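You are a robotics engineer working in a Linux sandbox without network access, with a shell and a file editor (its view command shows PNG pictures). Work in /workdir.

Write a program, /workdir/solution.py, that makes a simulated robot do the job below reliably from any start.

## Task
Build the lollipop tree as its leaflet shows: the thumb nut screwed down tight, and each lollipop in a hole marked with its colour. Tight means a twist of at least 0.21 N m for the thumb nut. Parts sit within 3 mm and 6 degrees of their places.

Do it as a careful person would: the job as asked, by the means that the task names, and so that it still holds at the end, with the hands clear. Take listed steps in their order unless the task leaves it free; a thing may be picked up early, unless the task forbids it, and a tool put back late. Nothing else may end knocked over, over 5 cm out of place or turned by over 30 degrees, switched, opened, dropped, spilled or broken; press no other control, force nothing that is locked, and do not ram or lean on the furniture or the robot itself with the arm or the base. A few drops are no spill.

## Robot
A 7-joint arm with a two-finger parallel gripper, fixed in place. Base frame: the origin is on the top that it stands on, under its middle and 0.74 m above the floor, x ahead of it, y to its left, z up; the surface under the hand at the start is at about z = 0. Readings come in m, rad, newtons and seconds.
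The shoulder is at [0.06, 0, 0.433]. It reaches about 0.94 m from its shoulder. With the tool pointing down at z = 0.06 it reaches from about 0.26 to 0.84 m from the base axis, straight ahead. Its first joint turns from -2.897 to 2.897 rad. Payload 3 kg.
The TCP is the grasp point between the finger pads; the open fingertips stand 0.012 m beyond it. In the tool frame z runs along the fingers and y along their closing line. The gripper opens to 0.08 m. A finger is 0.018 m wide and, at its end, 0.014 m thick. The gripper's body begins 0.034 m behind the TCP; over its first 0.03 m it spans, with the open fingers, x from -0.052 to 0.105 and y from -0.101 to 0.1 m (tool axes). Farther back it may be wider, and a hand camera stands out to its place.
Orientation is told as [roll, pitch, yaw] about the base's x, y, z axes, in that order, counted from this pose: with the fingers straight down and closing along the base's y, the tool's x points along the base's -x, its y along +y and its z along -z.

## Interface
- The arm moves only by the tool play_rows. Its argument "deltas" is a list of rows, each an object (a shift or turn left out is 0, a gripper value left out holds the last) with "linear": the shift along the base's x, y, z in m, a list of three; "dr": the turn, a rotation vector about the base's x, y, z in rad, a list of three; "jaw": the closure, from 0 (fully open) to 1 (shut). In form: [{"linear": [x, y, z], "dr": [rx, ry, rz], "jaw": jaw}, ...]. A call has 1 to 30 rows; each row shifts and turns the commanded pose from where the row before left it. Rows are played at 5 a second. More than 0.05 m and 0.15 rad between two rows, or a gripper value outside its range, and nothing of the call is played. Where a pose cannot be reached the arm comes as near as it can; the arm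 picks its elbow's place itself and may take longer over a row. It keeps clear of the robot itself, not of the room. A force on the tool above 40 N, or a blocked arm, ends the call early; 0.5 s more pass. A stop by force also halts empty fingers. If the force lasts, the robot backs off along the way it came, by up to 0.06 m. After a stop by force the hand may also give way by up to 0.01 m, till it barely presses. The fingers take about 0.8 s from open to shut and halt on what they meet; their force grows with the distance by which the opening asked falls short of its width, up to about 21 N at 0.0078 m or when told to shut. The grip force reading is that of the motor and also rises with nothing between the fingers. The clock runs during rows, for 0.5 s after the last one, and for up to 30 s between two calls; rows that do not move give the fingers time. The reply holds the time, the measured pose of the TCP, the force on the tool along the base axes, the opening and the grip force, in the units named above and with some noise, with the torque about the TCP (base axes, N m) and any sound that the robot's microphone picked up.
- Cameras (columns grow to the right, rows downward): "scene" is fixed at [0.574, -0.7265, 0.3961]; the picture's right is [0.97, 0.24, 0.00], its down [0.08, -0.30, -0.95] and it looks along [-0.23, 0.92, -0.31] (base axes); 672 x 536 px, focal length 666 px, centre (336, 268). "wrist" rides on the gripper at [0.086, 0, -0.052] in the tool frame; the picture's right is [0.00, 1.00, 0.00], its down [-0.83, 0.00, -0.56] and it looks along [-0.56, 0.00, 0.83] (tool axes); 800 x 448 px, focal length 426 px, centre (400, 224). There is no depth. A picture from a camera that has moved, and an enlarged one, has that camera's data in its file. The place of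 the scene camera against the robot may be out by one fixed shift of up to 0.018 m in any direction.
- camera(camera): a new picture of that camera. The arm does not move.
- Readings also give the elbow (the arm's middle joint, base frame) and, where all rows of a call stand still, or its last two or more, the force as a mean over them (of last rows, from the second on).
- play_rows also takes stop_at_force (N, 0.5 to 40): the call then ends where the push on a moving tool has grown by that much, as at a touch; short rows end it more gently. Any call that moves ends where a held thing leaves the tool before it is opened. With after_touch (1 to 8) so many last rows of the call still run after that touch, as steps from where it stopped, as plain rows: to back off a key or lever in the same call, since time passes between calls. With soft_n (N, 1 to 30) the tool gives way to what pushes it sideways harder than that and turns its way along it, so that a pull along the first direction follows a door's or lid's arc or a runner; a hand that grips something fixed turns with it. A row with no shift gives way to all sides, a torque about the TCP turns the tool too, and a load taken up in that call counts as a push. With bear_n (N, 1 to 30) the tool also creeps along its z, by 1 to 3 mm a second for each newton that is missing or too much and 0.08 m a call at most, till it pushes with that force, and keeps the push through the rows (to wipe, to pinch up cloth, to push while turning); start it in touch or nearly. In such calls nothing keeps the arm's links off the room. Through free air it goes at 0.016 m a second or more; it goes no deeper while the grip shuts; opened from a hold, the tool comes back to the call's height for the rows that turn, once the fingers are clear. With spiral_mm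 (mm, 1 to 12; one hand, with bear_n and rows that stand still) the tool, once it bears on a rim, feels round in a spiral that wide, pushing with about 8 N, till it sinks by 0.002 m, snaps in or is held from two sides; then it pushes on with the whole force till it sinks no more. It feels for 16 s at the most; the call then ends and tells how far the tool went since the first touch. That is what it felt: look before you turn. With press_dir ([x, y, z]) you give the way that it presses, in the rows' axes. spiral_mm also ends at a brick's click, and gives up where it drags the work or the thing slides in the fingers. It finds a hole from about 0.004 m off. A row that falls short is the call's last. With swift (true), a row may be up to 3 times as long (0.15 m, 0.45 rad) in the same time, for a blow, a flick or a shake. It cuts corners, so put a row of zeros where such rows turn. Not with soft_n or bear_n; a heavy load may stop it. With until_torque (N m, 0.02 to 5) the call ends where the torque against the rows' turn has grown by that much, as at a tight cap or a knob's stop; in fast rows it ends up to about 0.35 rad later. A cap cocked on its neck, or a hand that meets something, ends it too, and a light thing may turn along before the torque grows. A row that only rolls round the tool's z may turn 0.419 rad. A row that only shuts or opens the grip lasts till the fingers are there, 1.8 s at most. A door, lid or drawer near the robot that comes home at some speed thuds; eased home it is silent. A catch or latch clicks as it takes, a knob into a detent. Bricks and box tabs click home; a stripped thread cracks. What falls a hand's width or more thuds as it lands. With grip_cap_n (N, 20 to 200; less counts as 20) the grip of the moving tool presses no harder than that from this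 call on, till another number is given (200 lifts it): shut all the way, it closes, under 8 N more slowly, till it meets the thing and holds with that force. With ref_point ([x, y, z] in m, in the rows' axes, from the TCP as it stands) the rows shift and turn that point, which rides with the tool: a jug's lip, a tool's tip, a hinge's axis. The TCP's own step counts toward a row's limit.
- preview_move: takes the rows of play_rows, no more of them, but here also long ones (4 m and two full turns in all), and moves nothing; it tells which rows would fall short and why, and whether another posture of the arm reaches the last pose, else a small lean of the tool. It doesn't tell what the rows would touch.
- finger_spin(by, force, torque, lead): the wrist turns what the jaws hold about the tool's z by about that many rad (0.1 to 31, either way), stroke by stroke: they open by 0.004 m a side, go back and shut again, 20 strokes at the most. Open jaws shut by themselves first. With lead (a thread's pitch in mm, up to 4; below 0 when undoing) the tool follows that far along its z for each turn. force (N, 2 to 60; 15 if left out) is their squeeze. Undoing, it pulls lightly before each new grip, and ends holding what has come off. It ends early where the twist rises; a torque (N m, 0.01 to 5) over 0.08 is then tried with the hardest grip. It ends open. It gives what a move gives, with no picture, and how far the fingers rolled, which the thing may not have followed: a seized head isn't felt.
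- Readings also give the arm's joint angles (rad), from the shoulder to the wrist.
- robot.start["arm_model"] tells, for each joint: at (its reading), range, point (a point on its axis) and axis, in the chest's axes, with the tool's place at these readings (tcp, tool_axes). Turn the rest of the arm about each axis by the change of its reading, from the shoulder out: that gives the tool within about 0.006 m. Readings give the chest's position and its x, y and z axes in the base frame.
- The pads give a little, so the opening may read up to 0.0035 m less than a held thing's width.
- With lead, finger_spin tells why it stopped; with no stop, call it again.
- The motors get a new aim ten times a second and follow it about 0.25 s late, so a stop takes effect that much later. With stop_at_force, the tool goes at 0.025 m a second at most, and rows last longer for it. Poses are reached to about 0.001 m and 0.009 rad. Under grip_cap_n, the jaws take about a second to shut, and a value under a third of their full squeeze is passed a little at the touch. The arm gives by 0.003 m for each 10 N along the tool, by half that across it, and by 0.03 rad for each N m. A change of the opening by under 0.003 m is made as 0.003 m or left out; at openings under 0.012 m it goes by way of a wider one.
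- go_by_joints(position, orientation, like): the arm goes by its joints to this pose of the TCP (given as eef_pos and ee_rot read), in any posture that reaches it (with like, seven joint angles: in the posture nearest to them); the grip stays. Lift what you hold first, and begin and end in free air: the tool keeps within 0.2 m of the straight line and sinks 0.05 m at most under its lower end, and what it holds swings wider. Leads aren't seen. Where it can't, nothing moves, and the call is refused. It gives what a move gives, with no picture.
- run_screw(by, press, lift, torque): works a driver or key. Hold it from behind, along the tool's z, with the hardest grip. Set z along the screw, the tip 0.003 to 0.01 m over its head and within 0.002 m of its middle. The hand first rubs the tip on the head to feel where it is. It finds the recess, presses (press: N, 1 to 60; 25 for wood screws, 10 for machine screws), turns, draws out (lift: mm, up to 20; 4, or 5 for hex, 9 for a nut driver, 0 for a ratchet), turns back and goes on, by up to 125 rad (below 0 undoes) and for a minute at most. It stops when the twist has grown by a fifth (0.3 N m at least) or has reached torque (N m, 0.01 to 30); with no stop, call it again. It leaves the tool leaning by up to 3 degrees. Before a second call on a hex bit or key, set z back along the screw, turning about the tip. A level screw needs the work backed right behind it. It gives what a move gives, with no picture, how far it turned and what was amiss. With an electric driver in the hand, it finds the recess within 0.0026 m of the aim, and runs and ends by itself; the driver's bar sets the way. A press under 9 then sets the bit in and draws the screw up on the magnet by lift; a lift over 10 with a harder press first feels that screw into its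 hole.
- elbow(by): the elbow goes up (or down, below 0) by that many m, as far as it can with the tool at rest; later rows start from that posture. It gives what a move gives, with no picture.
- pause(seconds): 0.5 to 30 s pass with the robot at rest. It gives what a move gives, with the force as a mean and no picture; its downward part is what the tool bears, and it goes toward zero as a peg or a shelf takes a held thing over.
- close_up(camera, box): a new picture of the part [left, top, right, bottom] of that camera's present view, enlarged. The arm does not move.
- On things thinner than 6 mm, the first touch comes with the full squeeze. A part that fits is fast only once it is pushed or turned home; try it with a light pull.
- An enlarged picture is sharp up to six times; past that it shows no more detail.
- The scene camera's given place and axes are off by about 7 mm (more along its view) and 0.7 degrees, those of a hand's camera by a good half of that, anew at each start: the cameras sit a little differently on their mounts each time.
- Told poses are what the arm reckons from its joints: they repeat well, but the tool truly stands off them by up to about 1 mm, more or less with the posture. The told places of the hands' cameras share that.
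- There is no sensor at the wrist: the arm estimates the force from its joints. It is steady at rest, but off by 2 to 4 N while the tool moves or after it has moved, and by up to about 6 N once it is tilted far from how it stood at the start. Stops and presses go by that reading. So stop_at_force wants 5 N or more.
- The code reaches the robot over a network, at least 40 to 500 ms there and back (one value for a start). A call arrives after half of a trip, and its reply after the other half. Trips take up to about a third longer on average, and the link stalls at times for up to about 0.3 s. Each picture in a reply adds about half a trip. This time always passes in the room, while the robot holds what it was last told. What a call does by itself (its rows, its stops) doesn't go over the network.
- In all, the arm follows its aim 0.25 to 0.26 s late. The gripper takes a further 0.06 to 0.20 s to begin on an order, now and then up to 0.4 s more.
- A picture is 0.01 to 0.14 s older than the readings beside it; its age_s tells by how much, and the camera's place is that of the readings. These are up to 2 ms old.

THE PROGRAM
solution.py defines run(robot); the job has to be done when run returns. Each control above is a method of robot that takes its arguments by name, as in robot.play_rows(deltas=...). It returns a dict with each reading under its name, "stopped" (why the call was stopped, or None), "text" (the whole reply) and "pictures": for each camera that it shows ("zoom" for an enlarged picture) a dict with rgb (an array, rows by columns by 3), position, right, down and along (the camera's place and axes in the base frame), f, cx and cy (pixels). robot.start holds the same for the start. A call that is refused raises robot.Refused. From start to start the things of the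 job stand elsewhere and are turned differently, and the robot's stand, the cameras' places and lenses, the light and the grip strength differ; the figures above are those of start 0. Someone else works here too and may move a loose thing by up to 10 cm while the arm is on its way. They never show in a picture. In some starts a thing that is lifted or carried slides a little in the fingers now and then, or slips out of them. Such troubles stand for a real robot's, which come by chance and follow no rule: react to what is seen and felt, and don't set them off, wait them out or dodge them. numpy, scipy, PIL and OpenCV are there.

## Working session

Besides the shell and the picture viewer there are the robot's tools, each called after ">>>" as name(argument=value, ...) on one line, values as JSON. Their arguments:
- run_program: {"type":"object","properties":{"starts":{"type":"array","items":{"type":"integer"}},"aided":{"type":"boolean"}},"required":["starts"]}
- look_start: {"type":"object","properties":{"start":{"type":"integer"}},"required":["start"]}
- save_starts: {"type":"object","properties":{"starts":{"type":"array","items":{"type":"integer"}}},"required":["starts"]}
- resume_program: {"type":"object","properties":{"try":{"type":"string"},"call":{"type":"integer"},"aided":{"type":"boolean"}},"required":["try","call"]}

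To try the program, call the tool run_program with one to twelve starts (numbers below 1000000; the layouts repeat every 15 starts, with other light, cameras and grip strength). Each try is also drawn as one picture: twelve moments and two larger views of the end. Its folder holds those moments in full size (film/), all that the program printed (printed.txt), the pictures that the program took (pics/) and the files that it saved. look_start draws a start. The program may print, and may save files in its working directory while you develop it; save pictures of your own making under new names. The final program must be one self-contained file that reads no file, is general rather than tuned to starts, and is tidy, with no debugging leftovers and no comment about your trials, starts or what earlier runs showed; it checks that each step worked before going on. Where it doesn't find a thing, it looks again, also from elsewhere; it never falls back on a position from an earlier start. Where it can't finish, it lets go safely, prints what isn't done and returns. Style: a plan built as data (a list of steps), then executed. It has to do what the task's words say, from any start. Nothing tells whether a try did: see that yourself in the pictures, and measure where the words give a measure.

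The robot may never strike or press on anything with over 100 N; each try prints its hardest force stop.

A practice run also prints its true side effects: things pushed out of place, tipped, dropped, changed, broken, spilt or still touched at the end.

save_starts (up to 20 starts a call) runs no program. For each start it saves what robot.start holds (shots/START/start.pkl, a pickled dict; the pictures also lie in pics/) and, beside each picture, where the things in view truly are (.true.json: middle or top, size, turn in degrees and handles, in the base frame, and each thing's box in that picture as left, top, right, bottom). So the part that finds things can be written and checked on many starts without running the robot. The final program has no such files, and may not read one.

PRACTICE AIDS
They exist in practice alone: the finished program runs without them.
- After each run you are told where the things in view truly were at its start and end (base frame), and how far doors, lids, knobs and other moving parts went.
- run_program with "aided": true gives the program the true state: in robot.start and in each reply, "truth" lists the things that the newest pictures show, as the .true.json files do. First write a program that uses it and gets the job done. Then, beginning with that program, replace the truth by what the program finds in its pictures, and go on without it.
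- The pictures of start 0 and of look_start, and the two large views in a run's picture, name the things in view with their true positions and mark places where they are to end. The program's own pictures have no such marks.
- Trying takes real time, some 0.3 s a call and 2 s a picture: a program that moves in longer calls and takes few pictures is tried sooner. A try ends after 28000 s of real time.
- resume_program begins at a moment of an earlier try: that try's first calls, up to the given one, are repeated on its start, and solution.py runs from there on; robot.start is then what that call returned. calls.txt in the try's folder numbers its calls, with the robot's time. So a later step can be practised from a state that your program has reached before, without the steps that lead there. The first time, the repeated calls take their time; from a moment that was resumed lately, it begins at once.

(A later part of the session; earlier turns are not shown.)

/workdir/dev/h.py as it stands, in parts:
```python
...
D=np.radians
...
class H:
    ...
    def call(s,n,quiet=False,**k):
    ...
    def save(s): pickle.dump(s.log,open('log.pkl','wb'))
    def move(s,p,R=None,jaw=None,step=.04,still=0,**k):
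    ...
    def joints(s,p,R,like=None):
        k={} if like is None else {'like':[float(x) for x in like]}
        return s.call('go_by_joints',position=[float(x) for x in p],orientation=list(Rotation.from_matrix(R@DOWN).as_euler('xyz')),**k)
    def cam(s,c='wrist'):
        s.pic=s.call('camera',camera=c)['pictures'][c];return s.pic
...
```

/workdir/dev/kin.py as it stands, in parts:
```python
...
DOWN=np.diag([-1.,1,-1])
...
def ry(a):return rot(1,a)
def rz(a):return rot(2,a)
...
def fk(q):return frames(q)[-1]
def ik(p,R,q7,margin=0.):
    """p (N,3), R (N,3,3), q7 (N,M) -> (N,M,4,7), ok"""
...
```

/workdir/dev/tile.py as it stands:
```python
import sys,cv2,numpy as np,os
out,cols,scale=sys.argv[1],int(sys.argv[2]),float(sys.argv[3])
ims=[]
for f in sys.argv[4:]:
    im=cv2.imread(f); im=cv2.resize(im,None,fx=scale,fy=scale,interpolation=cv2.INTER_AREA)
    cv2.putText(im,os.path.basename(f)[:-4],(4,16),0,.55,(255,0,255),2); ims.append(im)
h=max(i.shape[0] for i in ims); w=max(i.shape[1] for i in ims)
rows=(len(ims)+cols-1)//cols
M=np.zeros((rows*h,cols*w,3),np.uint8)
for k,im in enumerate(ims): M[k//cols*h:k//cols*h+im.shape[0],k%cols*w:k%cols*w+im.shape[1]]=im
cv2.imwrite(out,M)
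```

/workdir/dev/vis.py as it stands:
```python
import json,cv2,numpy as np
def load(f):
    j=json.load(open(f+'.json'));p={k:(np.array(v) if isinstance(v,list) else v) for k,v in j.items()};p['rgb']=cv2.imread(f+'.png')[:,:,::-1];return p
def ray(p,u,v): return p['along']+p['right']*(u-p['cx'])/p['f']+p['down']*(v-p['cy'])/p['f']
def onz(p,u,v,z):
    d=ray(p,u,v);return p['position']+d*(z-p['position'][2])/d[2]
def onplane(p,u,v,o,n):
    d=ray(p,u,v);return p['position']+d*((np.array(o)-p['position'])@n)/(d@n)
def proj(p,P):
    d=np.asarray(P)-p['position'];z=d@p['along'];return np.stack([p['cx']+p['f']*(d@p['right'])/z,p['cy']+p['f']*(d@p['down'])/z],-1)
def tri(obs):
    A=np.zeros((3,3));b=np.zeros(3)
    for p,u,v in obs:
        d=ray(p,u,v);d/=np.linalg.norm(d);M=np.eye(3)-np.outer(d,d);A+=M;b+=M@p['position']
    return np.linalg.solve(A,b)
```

```bash
cd /workdir; cat > dev/m3.py <<'E'
import sys;sys.path.insert(0,'dev')
from vis import *
np.set_printoptions(precision=3,suppress=True)
p=load('shots/4/pics/000_scene')
for n,u,v in [('fr',336,284),('br',277,387),('bl',3,361),('fl',135,272),('pole',48,350)]: print(n,onz(p,u,v,.1))
p=load('shots/14/pics/000_scene')
for n,u,v in [('fr',330,316),('br',273,403),('bl',88,375),('fl',178,299),('pole',122,371)]: print(n,onz(p,u,v,.1))
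p=load('shots/13/pics/000_scene')
for n,u,v in [('a',94,254),('b',234,264),('c',307,244)]: print(n,onz(p,u,v,.1))
for s in (4,7,14):
  for t in json.load(open(f'shots/{s}/pics/000_scene.true.json'))['things']:
    if np.hypot(*t['centre'][:2])<.33: print(s,t)
ims=[]
for s in (4,7,14,13):
    p=load(f'shots/{s}/pics/000_scene');im=p['rgb'][:,:,::-1].copy()
    for z in (.064,.1):
        cv2.polylines(im,[proj(p,[(.148,.213,z),(.148,-.213,z),(-.3,-.213,z),(-.3,.213,z)]).astype(np.int32)],True,(0,0,255))
    a=np.linspace(0,6.3,40);cv2.polylines(im,[proj(p,np.c_[.13*np.cos(a),.13*np.sin(a),0*a]).astype(np.int32)],True,(0,255,0))
    ims.append(cv2.resize(im,None,fx=1.4,fy=1.4))
cv2.imwrite('dev/t.png',np.vstack([np.hstack(ims[:2]),np.hstack(ims[2:])]))
E
python3 dev/m3.py
```

```text
fr [ 0.225 -0.117  0.1  ]
br [-0.15  -0.122  0.1  ]
bl [-0.15  0.24  0.1 ]
fl [0.218 0.238 0.1  ]
pole [-0.108  0.202  0.1  ]
fr [ 0.184 -0.121  0.1  ]
br [-0.168 -0.12   0.1  ]
bl [-0.167  0.231  0.1  ]
fl [0.18  0.228 0.1  ]
pole [-0.139  0.18   0.1  ]
a [-0.162 -0.146  0.1  ]
b [ 0.162 -0.054  0.1  ]
c [0.158 0.199 0.1  ]
4 {'name': 'small tier', 'centre': [0.217, -0.083, 0.025], 'size': [0.1, 0.1, 0.05], 'yaw': -134.0, 'tilt': 0, 'foot_top_z': [0.0, 0.05], 'box': [320, 305, 348, 336]}
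4 {'name': 'green lollipop', 'centre': [0.045, -0.165, 0.009], 'size': [0.027, 0.027, 0.094], 'yaw': -161.0, 'tilt': 82, 'foot_top_z': [-0.011, 0.029], 'box': [335, 347, 354, 388]}
4 {'name': 'green lollipop', 'centre': [0.126, -0.217, 0.008], 'size': [0.027, 0.027, 0.094], 'yaw': -48.0, 'tilt': 82, 'foot_top_z': [-0.014, 0.031], 'box': [363, 332, 418, 360]}
7 {'name': 'red lollipop', 'centre': [0.259, -0.075, 0.008], 'size': [0.027, 0.027, 0.094], 'yaw': -143.0, 'tilt': 82, 'foot_top_z': [-0.014, 0.031], 'box': [206, 297, 253, 332]}
7 {'name': 'yellow lollipop', 'centre': [0.181, -0.155, 0.008], 'size': [0.027, 0.027, 0.094], 'yaw': -119.0, 'tilt': 82, 'foot_top_z': [-0.014, 0.031], 'box': [226, 343, 277, 410]}
7 {'name': 'green lollipop', 'centre': [0.08, -0.218, 0.008], 'size': [0.027, 0.027, 0.094], 'yaw': 36.0, 'tilt': 82, 'foot_top_z': [-0.014, 0.031], 'box': [211, 445, 311, 477]}
14 {'name': 'green lollipop', 'centre': [0.118, -0.197, 0.008], 'size': [0.027, 0.027, 0.094], 'yaw': -62.0, 'tilt': 82, 'foot_top_z': [-0.014, 0.031], 'box': [346, 358, 363, 379]}
```

View /workdir/dev/t.png

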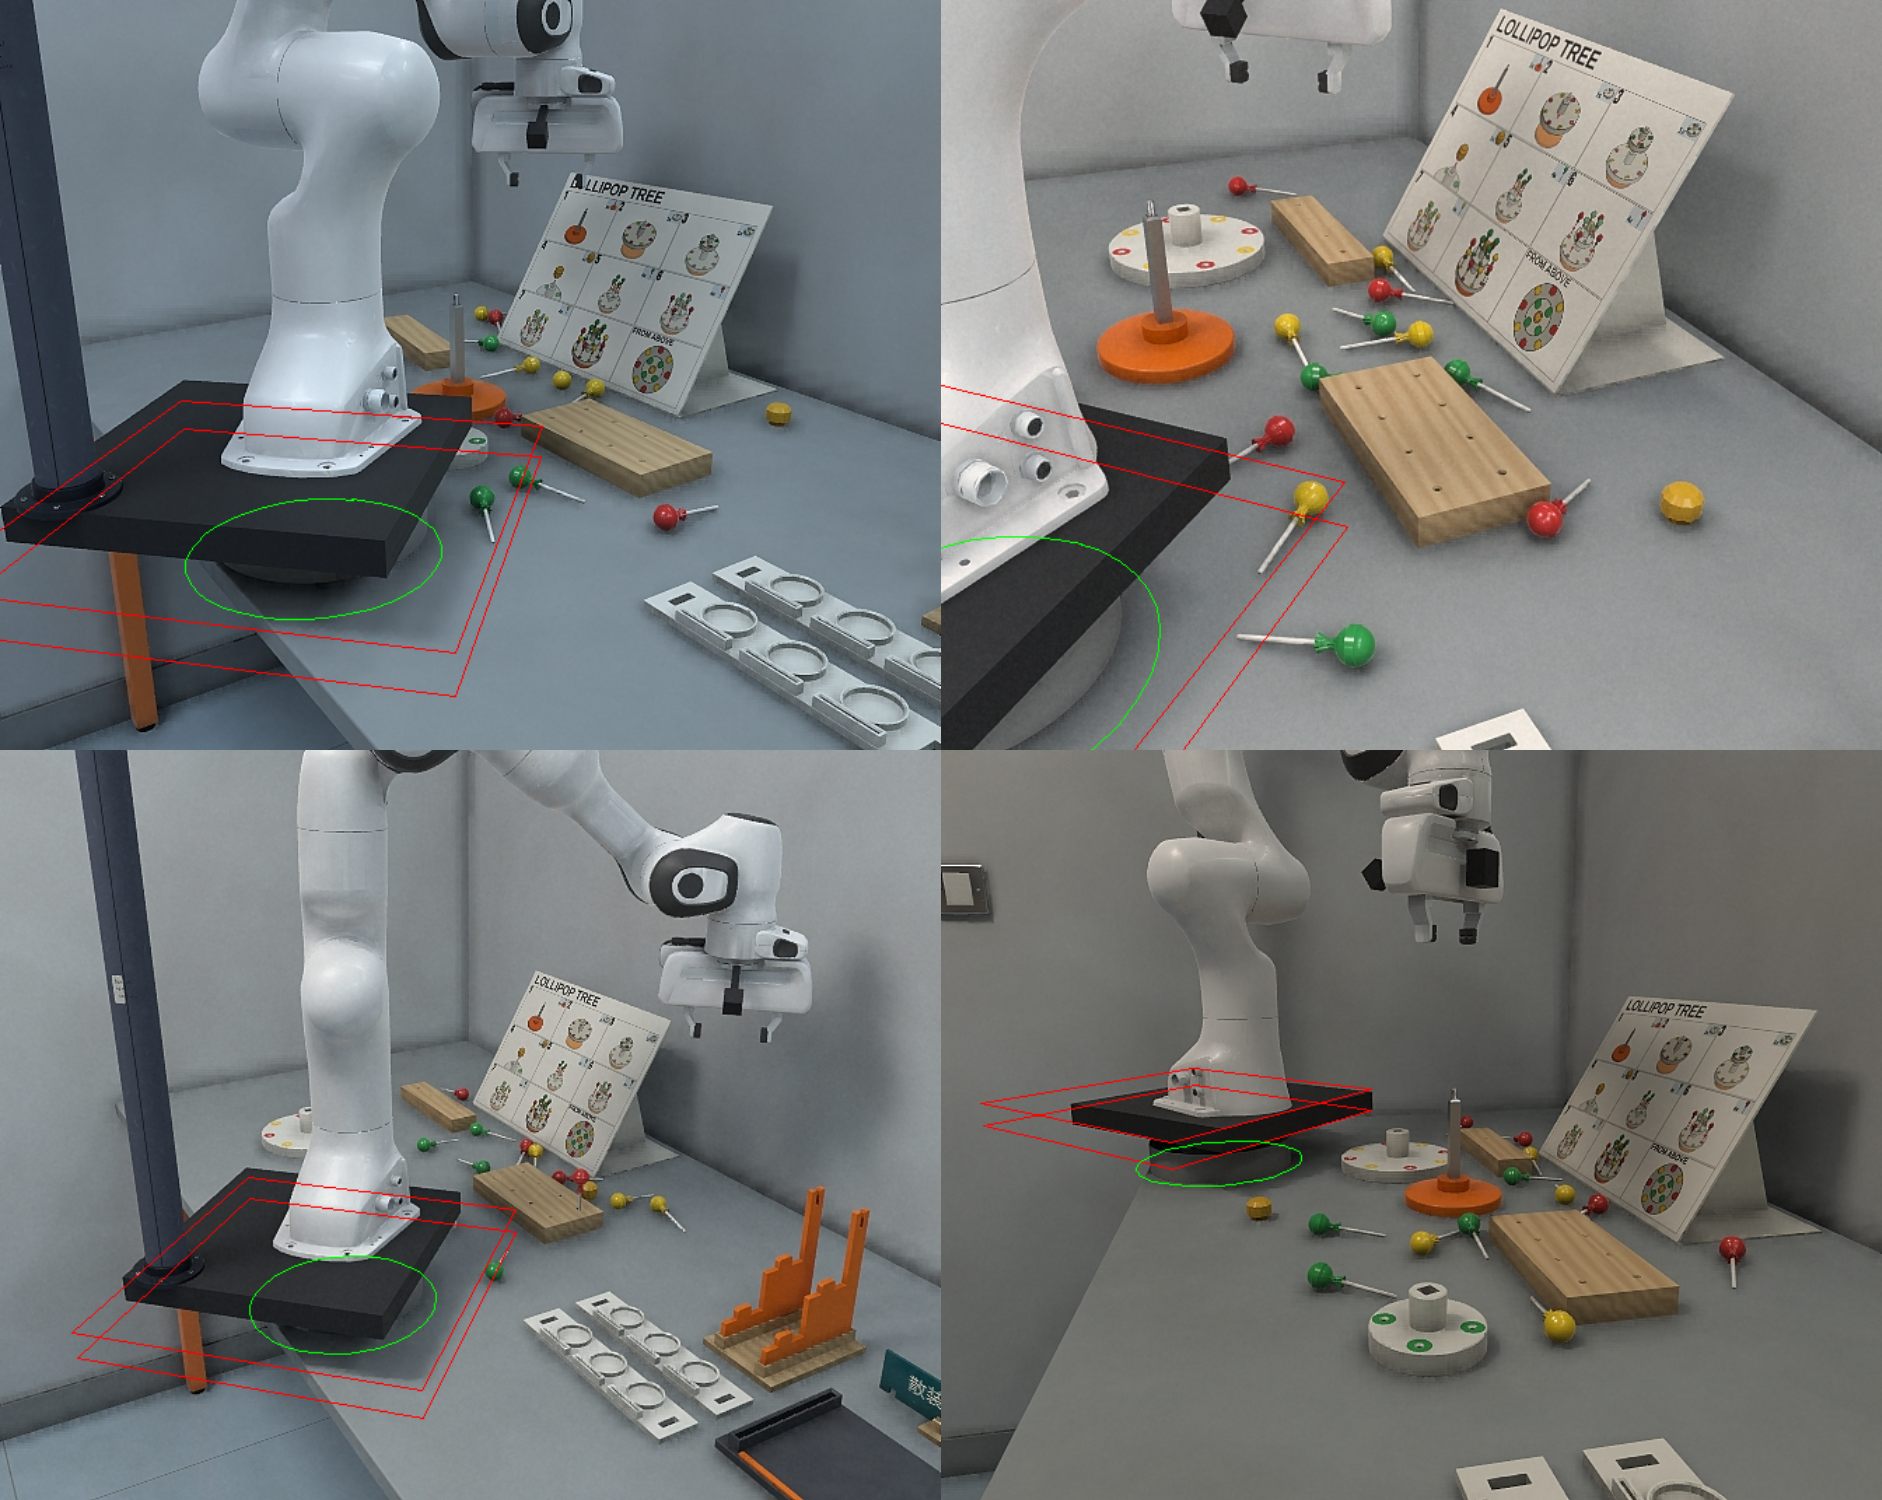

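```bash
cd /workdir; cat > solution.py <<'E'
import sys; sys.path.insert(0,'/workdir/dev')
from h import *
def run(robot):
    h=H(robot)
    for az,r,pitch in [(-100,.25,42),(-50,.25,42),(0,.25,42),(50,.25,42),(90,.25,42),(50,.35,15),(0,.35,15),(-50,.35,15)]:
        a=D(az);R=rz(a)@ry(D(pitch))@DOWN
        c=np.array([.06+r*np.cos(a),r*np.sin(a),.52]);p=c-R@[.0865,0,-.051]
        q,ok=ik(p[None],R[None],np.linspace(-.3,.3,61)[None]);q=q[ok];q=q[np.argmin(np.abs(q[:,2]))]
        print('like',q.round(3))
        try:h.joints(p,R,q)
        except robot.Refused as e: print('refused',e);continue
        h.cam()
    # self motion
    p=np.array([.45,-.1,.3]);R=DOWN
    for q7 in (-.2,-.35,-.05,-.2):
        q,ok=ik(p[None],R[None],np.array([[q7]]));q=q[ok];q=q[np.argmin(np.abs(q-h.r['joint angles']).sum(1))];print('like',q.round(3))
        h.joints(p,R,q)
    # tracking
    h.call('play_rows',deltas=[{}]);h.call('play_rows',deltas=[{}]*3);h.call('pause',seconds=1)
    for i in range(4): h.call('play_rows',deltas=[{'linear':[.0005,0,0]}])
    for i in range(3): h.call('play_rows',deltas=[{'dr':[0,.004,0]}])
    for i in range(3): h.call('play_rows',deltas=[{'linear':[0,0,-.01]}])
    for P,R in [([.5,-.3,.15],rz(-1)@ry(.6)@DOWN),([.4,-.3,.2],rz(1)@ry(-.6)@DOWN)]:
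        for i in range(3):h.move(P,R)
    # joints near things
    for P in ([.4,-.3,.1],[.4,-.3,.05],[.4,-.3,.025],[.4,-.3,.015],[.4,-.3,.12],[.41,-.16,.12],[.41,.1,.12]):
        print('go',P)
        try:h.joints(P,DOWN)
        except robot.Refused as e: print('refused',e)
    h.save()
E
```

```text
(no output)
```

>>> run_program(starts=[8], aided=true)

```text
start 8: the program ran to its end; ended at 57 s after 46 calls; force stops 1, the hardest at 40 N; side effects: lol foot is still touched; picture: runs/005_start8/film.png
truly, at the start (base frame, m): lollipop tree foot middle [0.408, -0.03, 0.079], turned -49.0 degrees; large tier middle [0.257, 0.131, 0.03], turned -58.0 degrees; small tier middle [0.483, -0.198, 0.025], turned 135.0 degrees; red lollipop middle [0.525, 0.054, 0.008], turned 112.0 degrees; yellow lollipop middle [0.151, 0.36, 0.008], turned 96.0 degrees; red lollipop middle [0.332, -0.173, 0.008], turned -117.0 degrees; yellow lollipop middle [0.523, 0.107, 0.008], turned -7.0 degrees; red lollipop middle [0.394, 0.412, 0.008], turned 154.0 degrees; yellow lollipop middle [0.829, -0.08, 0.008], turned 1.0 degrees; red lollipop middle [0.208, 0.307, 0.008], turned 75.0 degrees; yellow lollipop middle [0.693, -0.003, 0.008], turned 35.0 degrees; green lollipop middle [0.615, 0.048, 0.008], turned 92.0 degrees; green lollipop middle [0.763, -0.244, 0.009], turned -127.0 degrees; green lollipop middle [0.557, -0.141, 0.009], turned -62.0 degrees; green lollipop middle [0.478, 0.184, 0.009], turned 40.0 degrees; thumb nut middle [0.548, -0.367, 0.013], turned 77.0 degrees
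truly, at the end (base frame, m): lollipop tree foot middle [0.408, -0.03, 0.079], turned -49.0 degrees; large tier middle [0.257, 0.131, 0.03], turned -58.0 degrees; small tier middle [0.483, -0.198, 0.025], turned 135.0 degrees; red lollipop middle [0.525, 0.054, 0.008], turned 112.0 degrees; red lollipop middle [0.332, -0.173, 0.008], turned -117.0 degrees; yellow lollipop middle [0.523, 0.107, 0.008], turned -7.0 degrees; red lollipop middle [0.394, 0.412, 0.008], turned 154.0 degrees; yellow lollipop middle [0.829, -0.08, 0.008], turned 1.0 degrees; yellow lollipop middle [0.693, -0.003, 0.008], turned 35.0 degrees; green lollipop middle [0.615, 0.048, 0.008], turned 92.0 degrees; green lollipop middle [0.763, -0.244, 0.009], turned -127.0 degrees; green lollipop middle [0.557, -0.141, 0.009], turned -62.0 degrees; green lollipop middle [0.478, 0.184, 0.009], turned 40.0 degrees; thumb nut middle [0.548, -0.367, 0.013], turned 77.0 degrees; wide lollipop block middle [0.633, -0.103, 0.014], turned -45.0 degrees; long lollipop block middle [0.354, 0.269, 0.014], turned -45.0 degrees
, 0.773, 0.864, -2.505]
   want [ 0.4 -0.3  0.2]
39 play_rows 1.0s clock: 48.5 | eef_pos: [0.4003, -0.2995, 0.2001] | ee_rot: [-0.002, -0.602, 1.002] | ft_force: [-1.3, 0.3, 0.3] | moment: [0.11, -0.11, -0.09] | finger_gap: 0.08 | grip_force: 0.1 | joint angles: [-0.901, 0.279, 0.021, 2.384, 0.789, 0.855, -2.522]
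go [0.4, -0.3, 0.1]
40 go_by_joints 2.1s clock: 50.8 | eef_pos: [0.4001, -0.2996, 0.1001] | ee_rot: [0.002, -0.002, 0.002] | ft_force: [-0.1, 1.3, -1.1] | moment: [-0.19, -0.09, -0.03] | finger_gap: 0.08 | grip_force: 0.0 | joint angles: [-0.079, 0.59, -0.485, 2.41, 0.946, 0.33, -1.414]
go [0.4, -0.3, 0.05]
41 go_by_joints 1.1s clock: 51.8 | eef_pos: [0.3996, -0.3006, 0.0495] | ee_rot: [0.002, 0.0, 0.0] | ft_force: [-0.3, -0.4, 0.8] | moment: [0.01, -0.06, 0.03] | finger_gap: 0.08 | grip_force: 0.1 | joint angles: [-0.204, 0.724, -0.342, 2.321, 1.072, 0.258, -1.522]
go [0.4, -0.3, 0.025]
42 go_by_joints 0.9s clock: 52.7 | eef_pos: [0.3993, -0.2999, 0.0248] | ee_rot: [0.002, 0.0, 0.0] | ft_force: [-1.7, 0.1, 0.7] | moment: [0.07, -0.2, -0.07] | finger_gap: 0.08 | grip_force: 0.0 | joint angles: [-0.3, 0.78, -0.244, 2.281, 1.073, 0.197, -1.541]
go [0.4, -0.3, 0.015]
43 go_by_joints 0.8s clock: 53.5 | eef_pos: [0.4003, -0.3003, 0.015] | ee_rot: [0.002, 0.0, 0.0] | ft_force: [-0.8, 0.4, 0.0] | moment: [-0.07, -0.16, -0.03] | finger_gap: 0.08 | grip_force: 0.1 | joint angles: [-0.347, 0.803, -0.201, 2.265, 1.052, 0.168, -1.532]
go [0.4, -0.3, 0.12]
44 go_by_joints 1.5s clock: 54.8 | eef_pos: [0.3998, -0.3001, 0.1194] | ee_rot: [-0.002, -0.003, -0.002] | ft_force: [-1.2, 0.1, 0.0] | moment: [0.02, -0.11, -0.05] | finger_gap: 0.08 | grip_force: 0.0 | joint angles: [-0.112, 0.511, -0.475, 2.452, 0.801, 0.314, -1.306]
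go [0.41, -0.16, 0.12]
45 go_by_joints 1.1s clock: 56.0 | eef_pos: [0.4096, -0.16, 0.1196] | ee_rot: [-0.003, -0.002, -0.002] | ft_force: [0.2, 3.0, 1.4] | moment: [-0.27, -0.09, -0.06] | finger_gap: 0.08 | grip_force: 0.1 | joint angles: [0.091, 0.389, -0.337, 2.658, 0.84, 0.166, -1.052]
go [0.41, 0.1, 0.12]
46 go_by_joints 1.3s clock: 57.2 | eef_pos: [0.4219, -0.1269, 0.121] | ee_rot: [0.005, 0.0, 0.0] | ft_force: [-0.7, -0.8, 1.2] | moment: [0.23, -0.16, -0.01] | finger_gap: 0.08 | grip_force: 0.1 | joint angles: [0.169, 0.38, -0.33, 2.663, 0.826, 0.171, -0.956] | stops so far: 1, the hardest at 40 N | stopped: the force on the tool passed its limit at 40 N (the readings are from after the stop); the commanded pose is now the measured one
```

```bash
cd /workdir; cut -c1-420 runs/005_start8/printed.txt | sed 's/ft_force.*grip_force//' | head -66; P=runs/005_start8/pics; python3 dev/tile.py dev/t.png 2 1 $(ls $P/*wrist.png | tail -8)
```

```text
like [-1.745 -0.317  0.     2.415  0.     1.776  0.   ]
1 go_by_joints 3.4s clock: 4.3 | eef_pos: [0.0111, -0.2762, 0.4242] | ee_rot: [0.003, 0.733, -1.744] | : 0.0 | joint angles: [-1.686, -0.318, -0.058, 2.416, -0.007, 1.777, 0.012]
like [-0.873 -0.317  0.     2.415  0.     1.776  0.   ]
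3 go_by_joints 1.4s clock: 6.5 | eef_pos: [0.2405, -0.2144, 0.4239] | ee_rot: [-0.002, 0.735, -0.871] | : 0.1 | joint angles: [-0.894, -0.316, 0.023, 2.414, 0.002, 1.777, -0.005]
like [ 0.    -0.317  0.     2.415  0.     1.776  0.   ]
5 go_by_joints 2.3s clock: 8.8 | eef_pos: [0.3405, 0.0005, 0.424] | ee_rot: [-0.004, 0.735, 0.0] | : 0.1 | joint angles: [-0.003, -0.314, 0.005, 2.414, -0.002, 1.777, 0.0]
like [ 0.873 -0.317  0.     2.415  0.     1.776  0.   ]
7 go_by_joints 1.5s clock: 11.1 | eef_pos: [0.24, 0.2151, 0.4238] | ee_rot: [-0.005, 0.733, 0.873] | : 0.0 | joint angles: [0.862, -0.316, 0.012, 2.416, 0.0, 1.775, -0.002]
like [ 1.571 -0.317  0.     2.415  0.     1.776  0.   ]
9 go_by_joints 1.2s clock: 13.0 | eef_pos: [0.0596, 0.2801, 0.4241] | ee_rot: [0.002, 0.735, 1.576] | : 0.0 | joint angles: [1.522, -0.316, 0.047, 2.416, 0.007, 1.777, -0.016]
like [ 0.873 -0.236  0.     2.246  0.     1.394  0.   ]
11 go_by_joints 1.4s clock: 15.2 | eef_pos: [0.3303, 0.322, 0.4488] | ee_rot: [-0.002, 0.263, 0.874] | : 0.0 | joint angles: [0.859, -0.236, 0.014, 2.244, 0.0, 1.396, -0.003]
like [ 0.    -0.236  0.     2.246  0.     1.394  0.   ]
13 go_by_joints 1.4s clock: 17.6 | eef_pos: [0.48, 0.0002, 0.4482] | ee_rot: [0.002, 0.263, -0.002] | : 0.0 | joint angles: [0.014, -0.236, -0.012, 2.246, 0.0, 1.395, 0.003]
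like [-0.873 -0.236  0.     2.246  0.     1.394  0.   ]
15 go_by_joints 1.6s clock: 19.9 | eef_pos: [0.3295, -0.3223, 0.4478] | ee_rot: [0.002, 0.265, -0.876] | : 0.0 | joint angles: [-0.876, -0.234, 0.002, 2.244, 0.002, 1.396, 0.0]
like [-0.059 -0.218 -0.2    2.693 -0.07   0.663 -0.2  ]
17 go_by_joints 1.6s clock: 22.1 | eef_pos: [0.4503, -0.0999, 0.3001] | ee_rot: [0.0, 0.002, 0.0] | : 0.0 | joint angles: [-0.075, -0.216, -0.183, 2.691, -0.063, 0.665, -0.204]
like [-0.613 -0.229  0.378  2.692  0.136  0.667 -0.35 ]
18 go_by_joints 0.9s clock: 23.8 | eef_pos: [0.4504, -0.0997, 0.3001] | ee_rot: [0.002, 0.0, -0.002] | : 0.0 | joint angles: [-0.562, -0.223, 0.326, 2.691, 0.119, 0.667, -0.335]
like [ 0.412 -0.272 -0.696  2.687 -0.276  0.684 -0.05 ]
19 go_by_joints 1.7s clock: 26.2 | eef_pos: [0.4498, -0.1, 0.3002] | ee_rot: [0.0, 0.0, -0.004] | : 0.1 | joint angles: [0.382, -0.267, -0.665, 2.688, -0.26, 0.682, -0.059]
like [-0.059 -0.218 -0.2    2.693 -0.07   0.663 -0.2  ]
20 go_by_joints 1.4s clock: 27.7 | eef_pos: [0.4501, -0.0998, 0.2999] | ee_rot: [0.003, 0.0, -0.003] | : 0.1 | joint angles: [-0.058, -0.216, -0.202, 2.693, -0.066, 0.663, -0.201]
21 play_rows 0.6s clock: 28.5 | eef_pos: [0.4502, -0.0998, 0.3001] | ee_rot: [0.003, 0.0, -0.003] | : 0.0 | joint angles: [-0.056, -0.218, -0.204, 2.693, -0.066, 0.663, -0.201]
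22 play_rows 0.8s clock: 29.6 | eef_pos: [0.4502, -0.0998, 0.3] | ee_rot: [0.003, 0.0, -0.003] | : 0.1 | joint angles: [-0.056, -0.218, -0.204, 2.693, -0.066, 0.663, -0.201]
23 pause 1.1s clock: 31.2 | eef_pos: [0.4502, -0.0998, 0.3001] | ee_rot: [0.003, 0.0, -0.003] | : 0.1 | joint angles: [-0.056, -0.218, -0.204, 2.693, -0.066, 0.663, -0.201]
24 play_rows 0.7s clock: 32.0 | eef_pos: [0.4502, -0.0998, 0.3001] | ee_rot: [0.003, 0.0, -0.003] | : 0.1 | joint angles: [-0.056, -0.218, -0.204, 2.693, -0.066, 0.663, -0.201]
25 play_rows 0.6s clock: 32.7 | eef_pos: [0.4511, -0.0994, 0.3003] | ee_rot: [0.003, 0.0, -0.003] | : 0.1 | joint angles: [-0.056, -0.215, -0.202, 2.69, -0.065, 0.663, -0.199]
26 play_rows 0.6s clock: 33.5 | eef_pos: [0.4516, -0.1004, 0.3001] | ee_rot: [0.003, 0.0, -0.003] | : 0.0 | joint angles: [-0.056, -0.213, -0.204, 2.688, -0.065, 0.663, -0.201]
27 play_rows 0.7s clock: 34.3 | eef_pos: [0.4516, -0.1003, 0.3001] | ee_rot: [0.003, 0.0, -0.003] | : 0.0 | joint angles: [-0.056, -0.213, -0.204, 2.688, -0.065, 0.663, -0.201]
28 play_rows 0.7s clock: 35.0 | eef_pos: [0.4516, -0.1003, 0.3001] | ee_rot: [0.003, 0.0, -0.003] | : 0.1 | joint angles: [-0.056, -0.213, -0.204, 2.688, -0.065, 0.663, -0.201]
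29 play_rows 0.5s clock: 35.8 | eef_pos: [0.4525, -0.0999, 0.3001] | ee_rot: [0.0, 0.009, -0.003] | : 0.1 | joint angles: [-0.056, -0.208, -0.201, 2.681, -0.07, 0.674, -0.195]
30 play_rows 0.5s clock: 36.6 | eef_pos: [0.4524, -0.1, 0.3001] | ee_rot: [0.0, 0.009, -0.003] | : 0.1 | joint angles: [-0.056, -0.208, -0.201, 2.681, -0.07, 0.674, -0.195]
31 play_rows 1.1s clock: 37.3 | eef_pos: [0.4515, -0.1001, 0.2901] | ee_rot: [0.0, 0.009, -0.003] | : 0.1 | joint angles: [-0.056, -0.183, -0.202, 2.69, -0.066, 0.642, -0.199]
32 play_rows 0.8s clock: 38.1 | eef_pos: [0.4517, -0.1003, 0.28] | ee_rot: [0.0, 0.009, -0.003] | : 0.2 | joint angles: [-0.054, -0.157, -0.204, 2.695, -0.059, 0.609, -0.202]
33 play_rows 0.5s clock: 38.9 | eef_pos: [0.452, -0.1004, 0.2703] | ee_rot: [0.0, 0.009, -0.003] | : 0.1 | joint angles: [-0.051, -0.129, -0.206, 2.698, -0.052, 0.579, -0.208]
   want [ 0.5  -0.3   0.15]
34 play_rows 1.5s clock: 41.2 | eef_pos: [0.4997, -0.2996, 0.1496] | ee_rot: [0.0, 0.607, -1.002] | : 0.2 | joint angles: [-0.374, 0.74, -0.325, 1.759, 0.412, 1.302, 0.08]
   want [ 0.5  -0.3   0.15]
35 play_rows 0.6s clock: 42.0 | eef_pos: [0.4999, -0.3005, 0.1494] | ee_rot: [-0.002, 0.597, -0.995] | : 0.0 | joint angles: [-0.37, 0.737, -0.326, 1.765, 0.407, 1.292, 0.075]
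   want [ 0.5  -0.3   0.15]
36 play_rows 1.2s clock: 42.8 | eef_pos: [0.5003, -0.2992, 0.1503] | ee_rot: [0.0, 0.597, -1.004] | : 0.0 | joint angles: [-0.368, 0.733, -0.325, 1.77, 0.412, 1.29, 0.082]
   want [ 0.4 -0.3  0.2]
37 play_rows 3.9s clock: 47.0 | eef_pos: [0.3997, -0.2995, 0.2009] | ee_rot: [-0.01, -0.597, 1.009] | : 0.1 | joint angles: [-0.901, 0.272, 0.023, 2.391, 0.789, 0.848, -2.527]
   want [ 0.4 -0.3  0.2]
38 play_rows 0.8s clock: 47.7 | eef_pos: [0.3995, -0.3005, 0.1999] | ee_rot: [0.014, -0.6, 0.991] | : 0.1 | joint angles: [-0.899, 0.283, 0.017, 2.377, 0.773, 0.864, -2.505]
   want [ 0.4 -0.3  0.2]
39 play_rows 1.0s clock: 48.5 | eef_pos: [0.4003, -0.2995, 0.2001] | ee_rot: [-0.002, -0.602, 1.002] | : 0.1 | joint angles: [-0.901, 0.279, 0.021, 2.384, 0.789, 0.855, -2.522]
go [0.4, -0.3, 0.1]
40 go_by_joints 2.1s clock: 50.8 | eef_pos: [0.4001, -0.2996, 0.1001] | ee_rot: [0.002, -0.002, 0.002] | : 0.0 | joint angles: [-0.079, 0.59, -0.485, 2.41, 0.946, 0.33, -1.414]
go [0.4, -0.3, 0.05]
41 go_by_joints 1.1s clock: 51.8 | eef_pos: [0.3996, -0.3006, 0.0495] | ee_rot: [0.002, 0.0, 0.0] | : 0.1 | joint angles: [-0.204, 0.724, -0.342, 2.321, 1.072, 0.258, -1.522]
go [0.4, -0.3, 0.025]
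42 go_by_joints 0.9s clock: 52.7 | eef_pos: [0.3993, -0.2999, 0.0248] | ee_rot: [0.002, 0.0, 0.0] | : 0.0 | joint angles: [-0.3, 0.78, -0.244, 2.281, 1.073, 0.197, -1.541]
go [0.4, -0.3, 0.015]
43 go_by_joints 0.8s clock: 53.5 | eef_pos: [0.4003, -0.3003, 0.015] | ee_rot: [0.002, 0.0, 0.0] | : 0.1 | joint angles: [-0.347, 0.803, -0.201, 2.265, 1.052, 0.168, -1.532]
go [0.4, -0.3, 0.12]
44 go_by_joints 1.5s clock: 54.8 | eef_pos: [0.3998, -0.3001, 0.1194] | ee_rot: [-0.002, -0.003, -0.002] | : 0.0 | joint angles: [-0.112, 0.511, -0.475, 2.452, 0.801, 0.314, -1.306]
go [0.41, -0.16, 0.12]
45 go_by_joints 1.1s clock: 56.0 | eef_pos: [0.4096, -0.16, 0.1196] | ee_rot: [-0.003, -0.002, -0.002] | : 0.1 | joint angles: [0.091, 0.389, -0.337, 2.658, 0.84, 0.166, -1.052]
go [0.41, 0.1, 0.12]
46 go_by_joints 1.3s clock: 57.2 | eef_pos: [0.4219, -0.1269, 0.121] | ee_rot: [0.005, 0.0, 0.0] | : 0.1 | joint angles: [0.169, 0.38, -0.33, 2.663, 0.826, 0.171, -0.956] | stops so far: 1, the hardest at 40 N | stopped: the force on the tool passed its limit at 40 N (the readings are from after the stop); the commanded pose is 
```

View /workdir/dev/t.png

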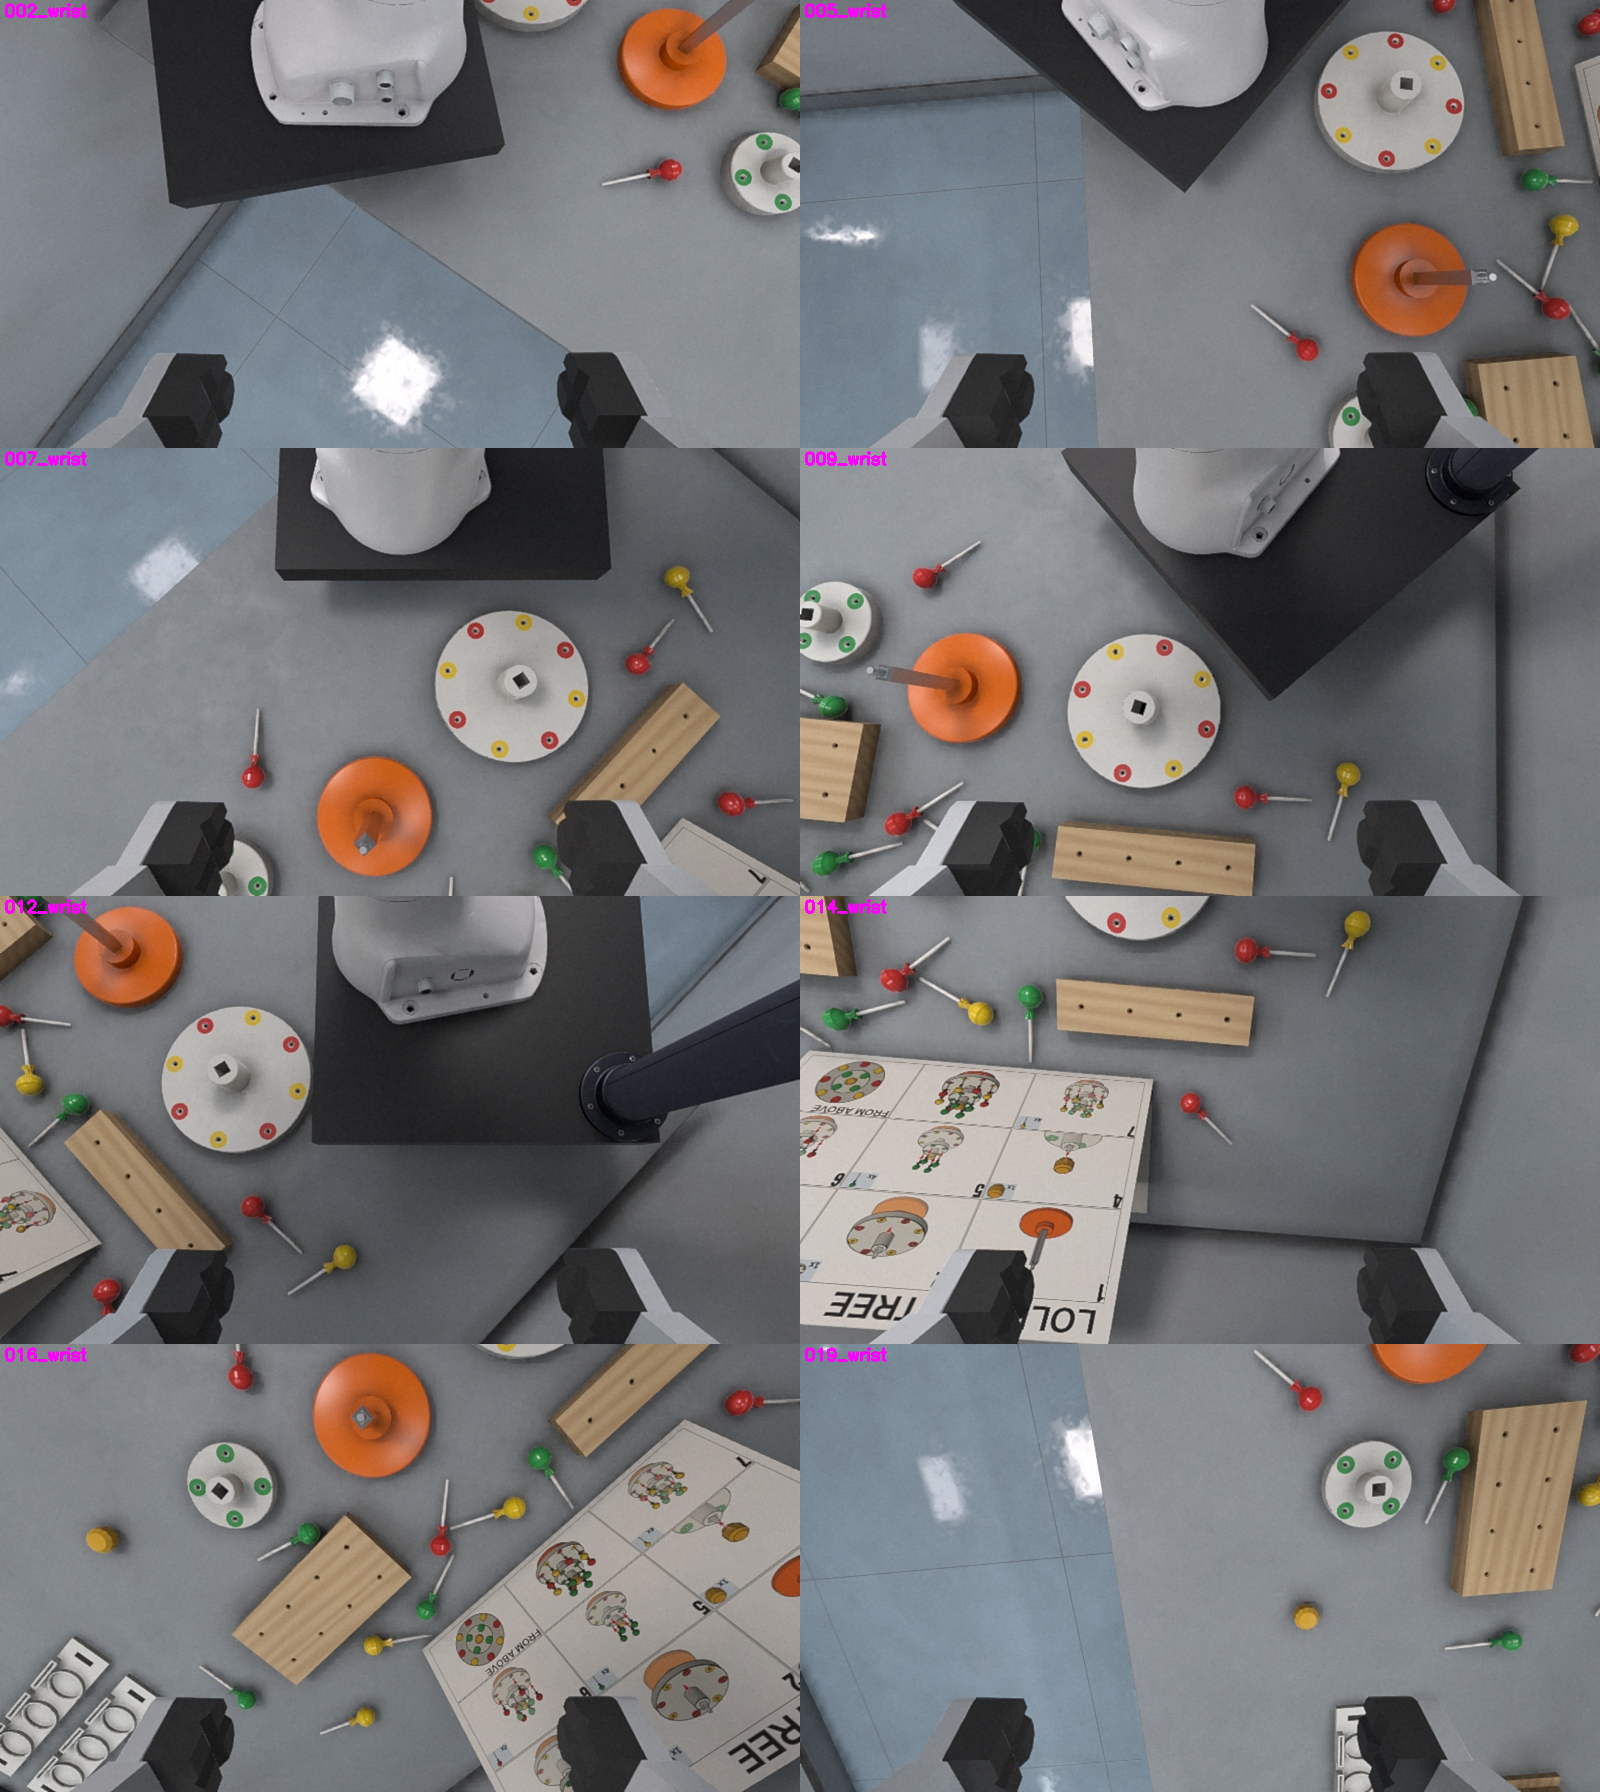

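```bash
cd /workdir; cat > dev/m4.py <<'E'
import sys;sys.path.insert(0,'dev')
from vis import *
from kin import *
import pickle
np.set_printoptions(precision=4,suppress=True,linewidth=200)
P='runs/005_start8/pics/'
a,b,c,d,e,f,g=[load(P+n+'_wrist') for n in('002','005','007','009','012','014','016')]
print('br',onz(a,169,202,.1),'fr',onz(a,504,147,.1),onz(c,276,121,.1),'fl',onz(c,611,119,.1),onz(e,312,246,.1),'bl',onz(e,660,245,.1))
print('pole',onz(e,625,200,.105),onz(e,580,200,.105),'shaft',onz(e,615,178,.12),onz(e,628,220,.12))
print('link0 front',onz(c,400,106,.11),onz(c,311,42,.11),onz(c,491,42,.11),'back',onz(a,251,55,.11),onz(a,280,122,.11),onz(a,425,125,.11))
print('side wall',onz(f,718,0,0),onz(f,620,345,0),onz(e,480,447,0),onz(e,690,222,0),'back',onz(f,335,325,0))
print('leaflet',onz(f,352,184,0),onz(g,423,303,0),onz(g,686,76,0))
log=pickle.load(open('runs/005_start8/log.pkl','rb'))
for n,k,r,s in log:
    if n=='camera':
        p=r['pictures']['wrist'];R=Rotation.from_euler('xyz',s['ee_rot']).as_matrix()@DOWN
        print((p['position']-s['eef_pos']-R@[.0865,0.0001,-.0508])*1000,(fk(s['joint angles'])[0]-s['eef_pos'])*1000)
log=pickle.load(open('runs/004_start0/log.pkl','rb'))
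for n,k,r,s in log:
    if n=='camera':
        p=r['pictures']['wrist'];R=Rotation.from_euler('xyz',s['ee_rot']).as_matrix()@DOWN
        print((p['position']-s['eef_pos']-R@[.0865,0.0001,-.0508])*1000,(fk(s['joint angles'])[0]-s['eef_pos'])*1000)
# room frame from hand-read corners: leaflet bottom-left, bottom-right, table corner
pts={0:((333,251),(485,326),(328,203)),1:((326,245),(486,323),(325,193)),2:((302,243),(465,318),(288,176)),3:((389,234),(516,313),(381,177)),4:((355,241),(486,298),(316,203)),5:((277,221),(441,304),(254,148)),
6:((410,285),(498,352),(402,196)),7:((316,168),(440,280),(342,97)),8:((358,231),(481,326),(372,172)),9:((309,271),(458,316),(282,230)),10:((245,250),(470,296),(196,183)),11:((330,300),(466,336),(315,262))}
for s,(l,r,k) in pts.items():
    p=load(f'shots/{s}/pics/000_scene');L,R_,K=[onz(p,*x,0) for x in(l,r,k)]
    u=(R_-L)/np.linalg.norm(R_-L);v=np.array([-u[1],u[0],0]);o=(L+R_)/2
    F=lambda X:np.array([(X-o)@u,(X-o)@v])
    th=[t for t in json.load(open(f'shots/{s}/pics/000_scene.true.json'))['things']]
    T=np.array([F(np.array(t['centre'])) for t in th if t['name'].endswith((' lollipop','nut','tier'))])
    print(s,'w %.3f yaw %.1f'%(np.linalg.norm(R_-L),np.degrees(np.arctan2(u[1],u[0]))),'corner',F(K),'robot',F(np.zeros(3)),'foot',F(np.array(th[0]['centre'])),'things',T.min(0),T.max(0),'cam',F(p['position']))
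E
python3 dev/m4.py
```

```text
br [-0.1957 -0.1299  0.1   ] fr [ 0.1458 -0.1323  0.1   ] [ 0.1472 -0.1296  0.1   ] fl [0.1447 0.2145 0.1   ] [0.1472 0.2143 0.1   ] bl [-0.1962  0.2127  0.1   ]
pole [-0.1622  0.1686  0.105 ] [-0.1177  0.1686  0.105 ] shaft [-0.1461  0.15    0.12  ] [-0.1556  0.1908  0.12  ]
link0 front [ 0.1352 -0.002   0.11  ] [ 0.066 -0.094  0.11 ] [0.066  0.0915 0.11  ] back [-0.0924  0.0052  0.11  ] [-0.0729 -0.0708  0.11  ] [ 0.0695 -0.099   0.11  ]
side wall [-0.0293  0.4286  0.    ] [0.2785 0.7462 0.    ] [-0.0317  0.4363  0.    ] [-0.2967  0.1752  0.    ] back [0.5693 0.4617 0.    ]
leaflet [0.4149 0.3258 0.    ] [0.7065 0.0309 0.    ] [0.4113 0.329  0.    ]
[ 0.7308 -0.8496  0.0696] [0.1256 0.7474 0.0029]
[ 1.3338 -0.6576  0.0094] [ 0.1331 -0.05    0.4803]
[ 1.8031 -0.7032 -0.1902] [-0.1295 -0.4632 -0.1559]
[ 1.3365  0.2861 -0.2296] [-0.06   -0.387  -0.1476]
[ 0.7418  0.8021 -0.0909] [ 0.1438 -0.379  -0.4031]
[1.1827 0.0983 0.0589] [-0.0757  0.0875  0.1307]
[ 1.2186 -0.339   0.2585] [ 0.0298  0.7373 -0.0634]
[ 1.0296 -0.8067  0.5181] [0.6138 0.0793 0.2992]
[ 0.3452 -1.0291 -0.0316] [-0.2315 -0.2297 -0.1532]
[ 0.2443 -1.0741 -0.0316] [-0.3315 -0.1297 -0.1532]
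[ 0.3466 -1.0743  0.141 ] [-0.3315 -0.1297 -0.1532]
[ 0.3466 -1.0743  0.141 ] [-0.3315 -0.1297 -0.1532]
[ 0.7797 -1.1124 -0.4402] [ 0.0539  1.0839 -0.1544]
[-0.0692 -1.062  -0.0387] [ 0.1149  0.8213 -0.0098]
[ 0.3716 -0.8898 -0.1253] [-0.3867  0.3674 -0.406 ]
[ 0.7079 -1.1016 -0.4684] [-0.2418  0.1169 -0.162 ]
[-0.1002 -1.2815 -0.1268] [ 0.0904 -0.5253 -0.1892]
[ 0.6647 -0.855  -0.2236] [ 0.262  -0.1852 -0.1171]
[ 0.2838 -0.8768  0.0409] [0.3539 0.1567 0.2173]
[ 0.3829 -0.1381 -0.0401] [0.1508 0.0838 0.0828]
[-0.0975 -1.0993  0.1683] [-0.1193  0.2672  0.3527]
0 w 0.452 yaw -45.3 corner [-0.6177  0.2137] robot [-0.0142 -0.5577] foot [ 0.0544 -0.2427] things [-0.2597 -0.455 ] [ 0.4875 -0.0022] cam [ 0.9059 -0.6613]
1 w 0.410 yaw -87.3 corner [-0.5229  0.2082] robot [-0.2689 -0.451 ] foot [ 0.0095 -0.24  ] things [-0.3411 -0.4356] [0.4578 0.0599] cam [ 0.8203 -0.6785]
2 w 0.418 yaw -86.6 corner [-0.6622  0.2755] robot [-0.2074 -0.4833] foot [ 0.0141 -0.2141] things [-0.3725 -0.4807] [ 0.4724 -0.0273] cam [ 0.8069 -0.7098]
3 w 0.413 yaw -44.7 corner [-0.5969  0.2218] robot [-0.2663 -0.5333] foot [ 0.0709 -0.4236] things [-0.4062 -0.3754] [ 0.4397 -0.0498] cam [ 0.8543 -0.7044]
4 w 0.476 yaw -137.4 corner [-0.6525  0.1252] robot [ 0.3453 -0.5956] foot [ 0.1027 -0.2907] things [-0.2445 -0.4438] [0.5312 0.0238] cam [ 1.2443 -0.9542]
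5 w 0.421 yaw -43.1 corner [-0.6186  0.2315] robot [-0.3109 -0.4801] foot [ 0.0187 -0.1664] things [-0.4197 -0.4504] [0.4552 0.0389] cam [ 0.7995 -0.725 ]
6 w 0.247 yaw -86.2 corner [-0.6484  0.2588] robot [-0.3894 -0.5142] foot [-0.1086 -0.2144] things [-0.4845 -0.4407] [0.2555 0.0273] cam [ 0.7181 -0.4719]
7 w 0.436 yaw -134.9 corner [-0.6094  0.2233] robot [ 0.3663 -0.5354] foot [ 0.0232 -0.3196] things [-0.3808 -0.325 ] [ 0.4644 -0.0145] cam [ 0.9354 -0.4593]
8 w 0.406 yaw -43.6 corner [-0.5529  0.2122] robot [-0.2868 -0.5172] foot [ 0.0295 -0.2578] things [-0.4255 -0.4138] [0.4342 0.0528] cam [ 0.8328 -0.5167]
9 w 0.435 yaw -87.0 corner [-0.5994  0.2305] robot [-0.2122 -0.5728] foot [ 0.0233 -0.2818] things [-0.3222 -0.5024] [ 0.4558 -0.0904] cam [ 1.0332 -1.0921]
10 w 0.424 yaw -34.5 corner [-0.598   0.3303] robot [-0.3574 -0.475 ] foot [-0.0194 -0.2236] things [-0.4005 -0.4957] [0.4045 0.0098] cam [ 0.5123 -0.9654]
11 w 0.350 yaw -77.4 corner [-0.469   0.2383] robot [-0.4055 -0.4206] foot [-0.085  -0.1959] things [-0.3846 -0.4174] [0.304  0.1147] cam [ 0.9029 -1.0788]
```

```bash
cd /workdir; cat > dev/m5.py <<'E'
import sys;sys.path.insert(0,'dev')
from vis import *
from kin import *
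np.set_printoptions(precision=4,suppress=True,linewidth=200)
x=np.load('dev/sc0.npy')
def adj(p,x):
    p=dict(p);R=Rotation.from_rotvec(x[3:]).as_matrix();p['position']=p['position']+x[:3]
    for k in('right','down','along'):p[k]=R@p[k]
    return p
z1=adj(load('runs/003_start0/pics/001_zoom'),x)
L,R=onz(z1,52,358,.001),onz(z1,390,526,.001);print(L,R,np.linalg.norm(R-L))
z8=load('runs/003_start0/pics/008_zoom');z9=load('runs/003_start0/pics/009_zoom');b=load('runs/003_start0/pics/007_wrist')
L,R=onz(z9,567,331,0.001),onz(z8,514,324,0.001);u=(R-L)/np.linalg.norm(R-L);v=np.array([-u[1],u[0],0]);o=(L+R)/2;print(L,R)
for px,s in(((200,41),-.21),((594,93),.21)):
    X=onplane(z1,*px,o+s*u,u);print((X-o)@v,X[2])
for px in((594,470),(496,437),(484,350),(389,526)):
    X=onz(z1,*px,0.001);print((X-o)@u,(X-o)@v)
ims=[]
for p in (z1,b):
  for ang in (62,):
    w=v*np.cos(np.radians(ang))+np.array([0,0,np.sin(np.radians(ang))])
    U,W=np.meshgrid(np.arange(-.25,.25,.0005),np.arange(.33,-.02,-.0005));uv=proj(p,o+U[...,None]*u+W[...,None]*w).astype(np.float32)
    ims.append(cv2.remap(np.ascontiguousarray(p['rgb'][:,:,::-1]),uv[...,0],uv[...,1],cv2.INTER_LINEAR))
cv2.imwrite('dev/t.png',np.hstack(ims))
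E
python3 dev/m5.py
```

```text
[0.2645 0.4882 0.001 ] [0.5668 0.1805 0.001 ] 0.4313903991804364
[0.2732 0.4666 0.001 ] [0.5676 0.1688 0.001 ]
0.1469657643556926 0.2661266509908231
0.14602016844855698 0.2649868615783891
0.20251896858677368 0.19420873450346526
0.1186311500403646 0.1863584729890807
-0.045845584052227814 0.3421062877098782
0.20021540383970063 0.007077662855073924
```

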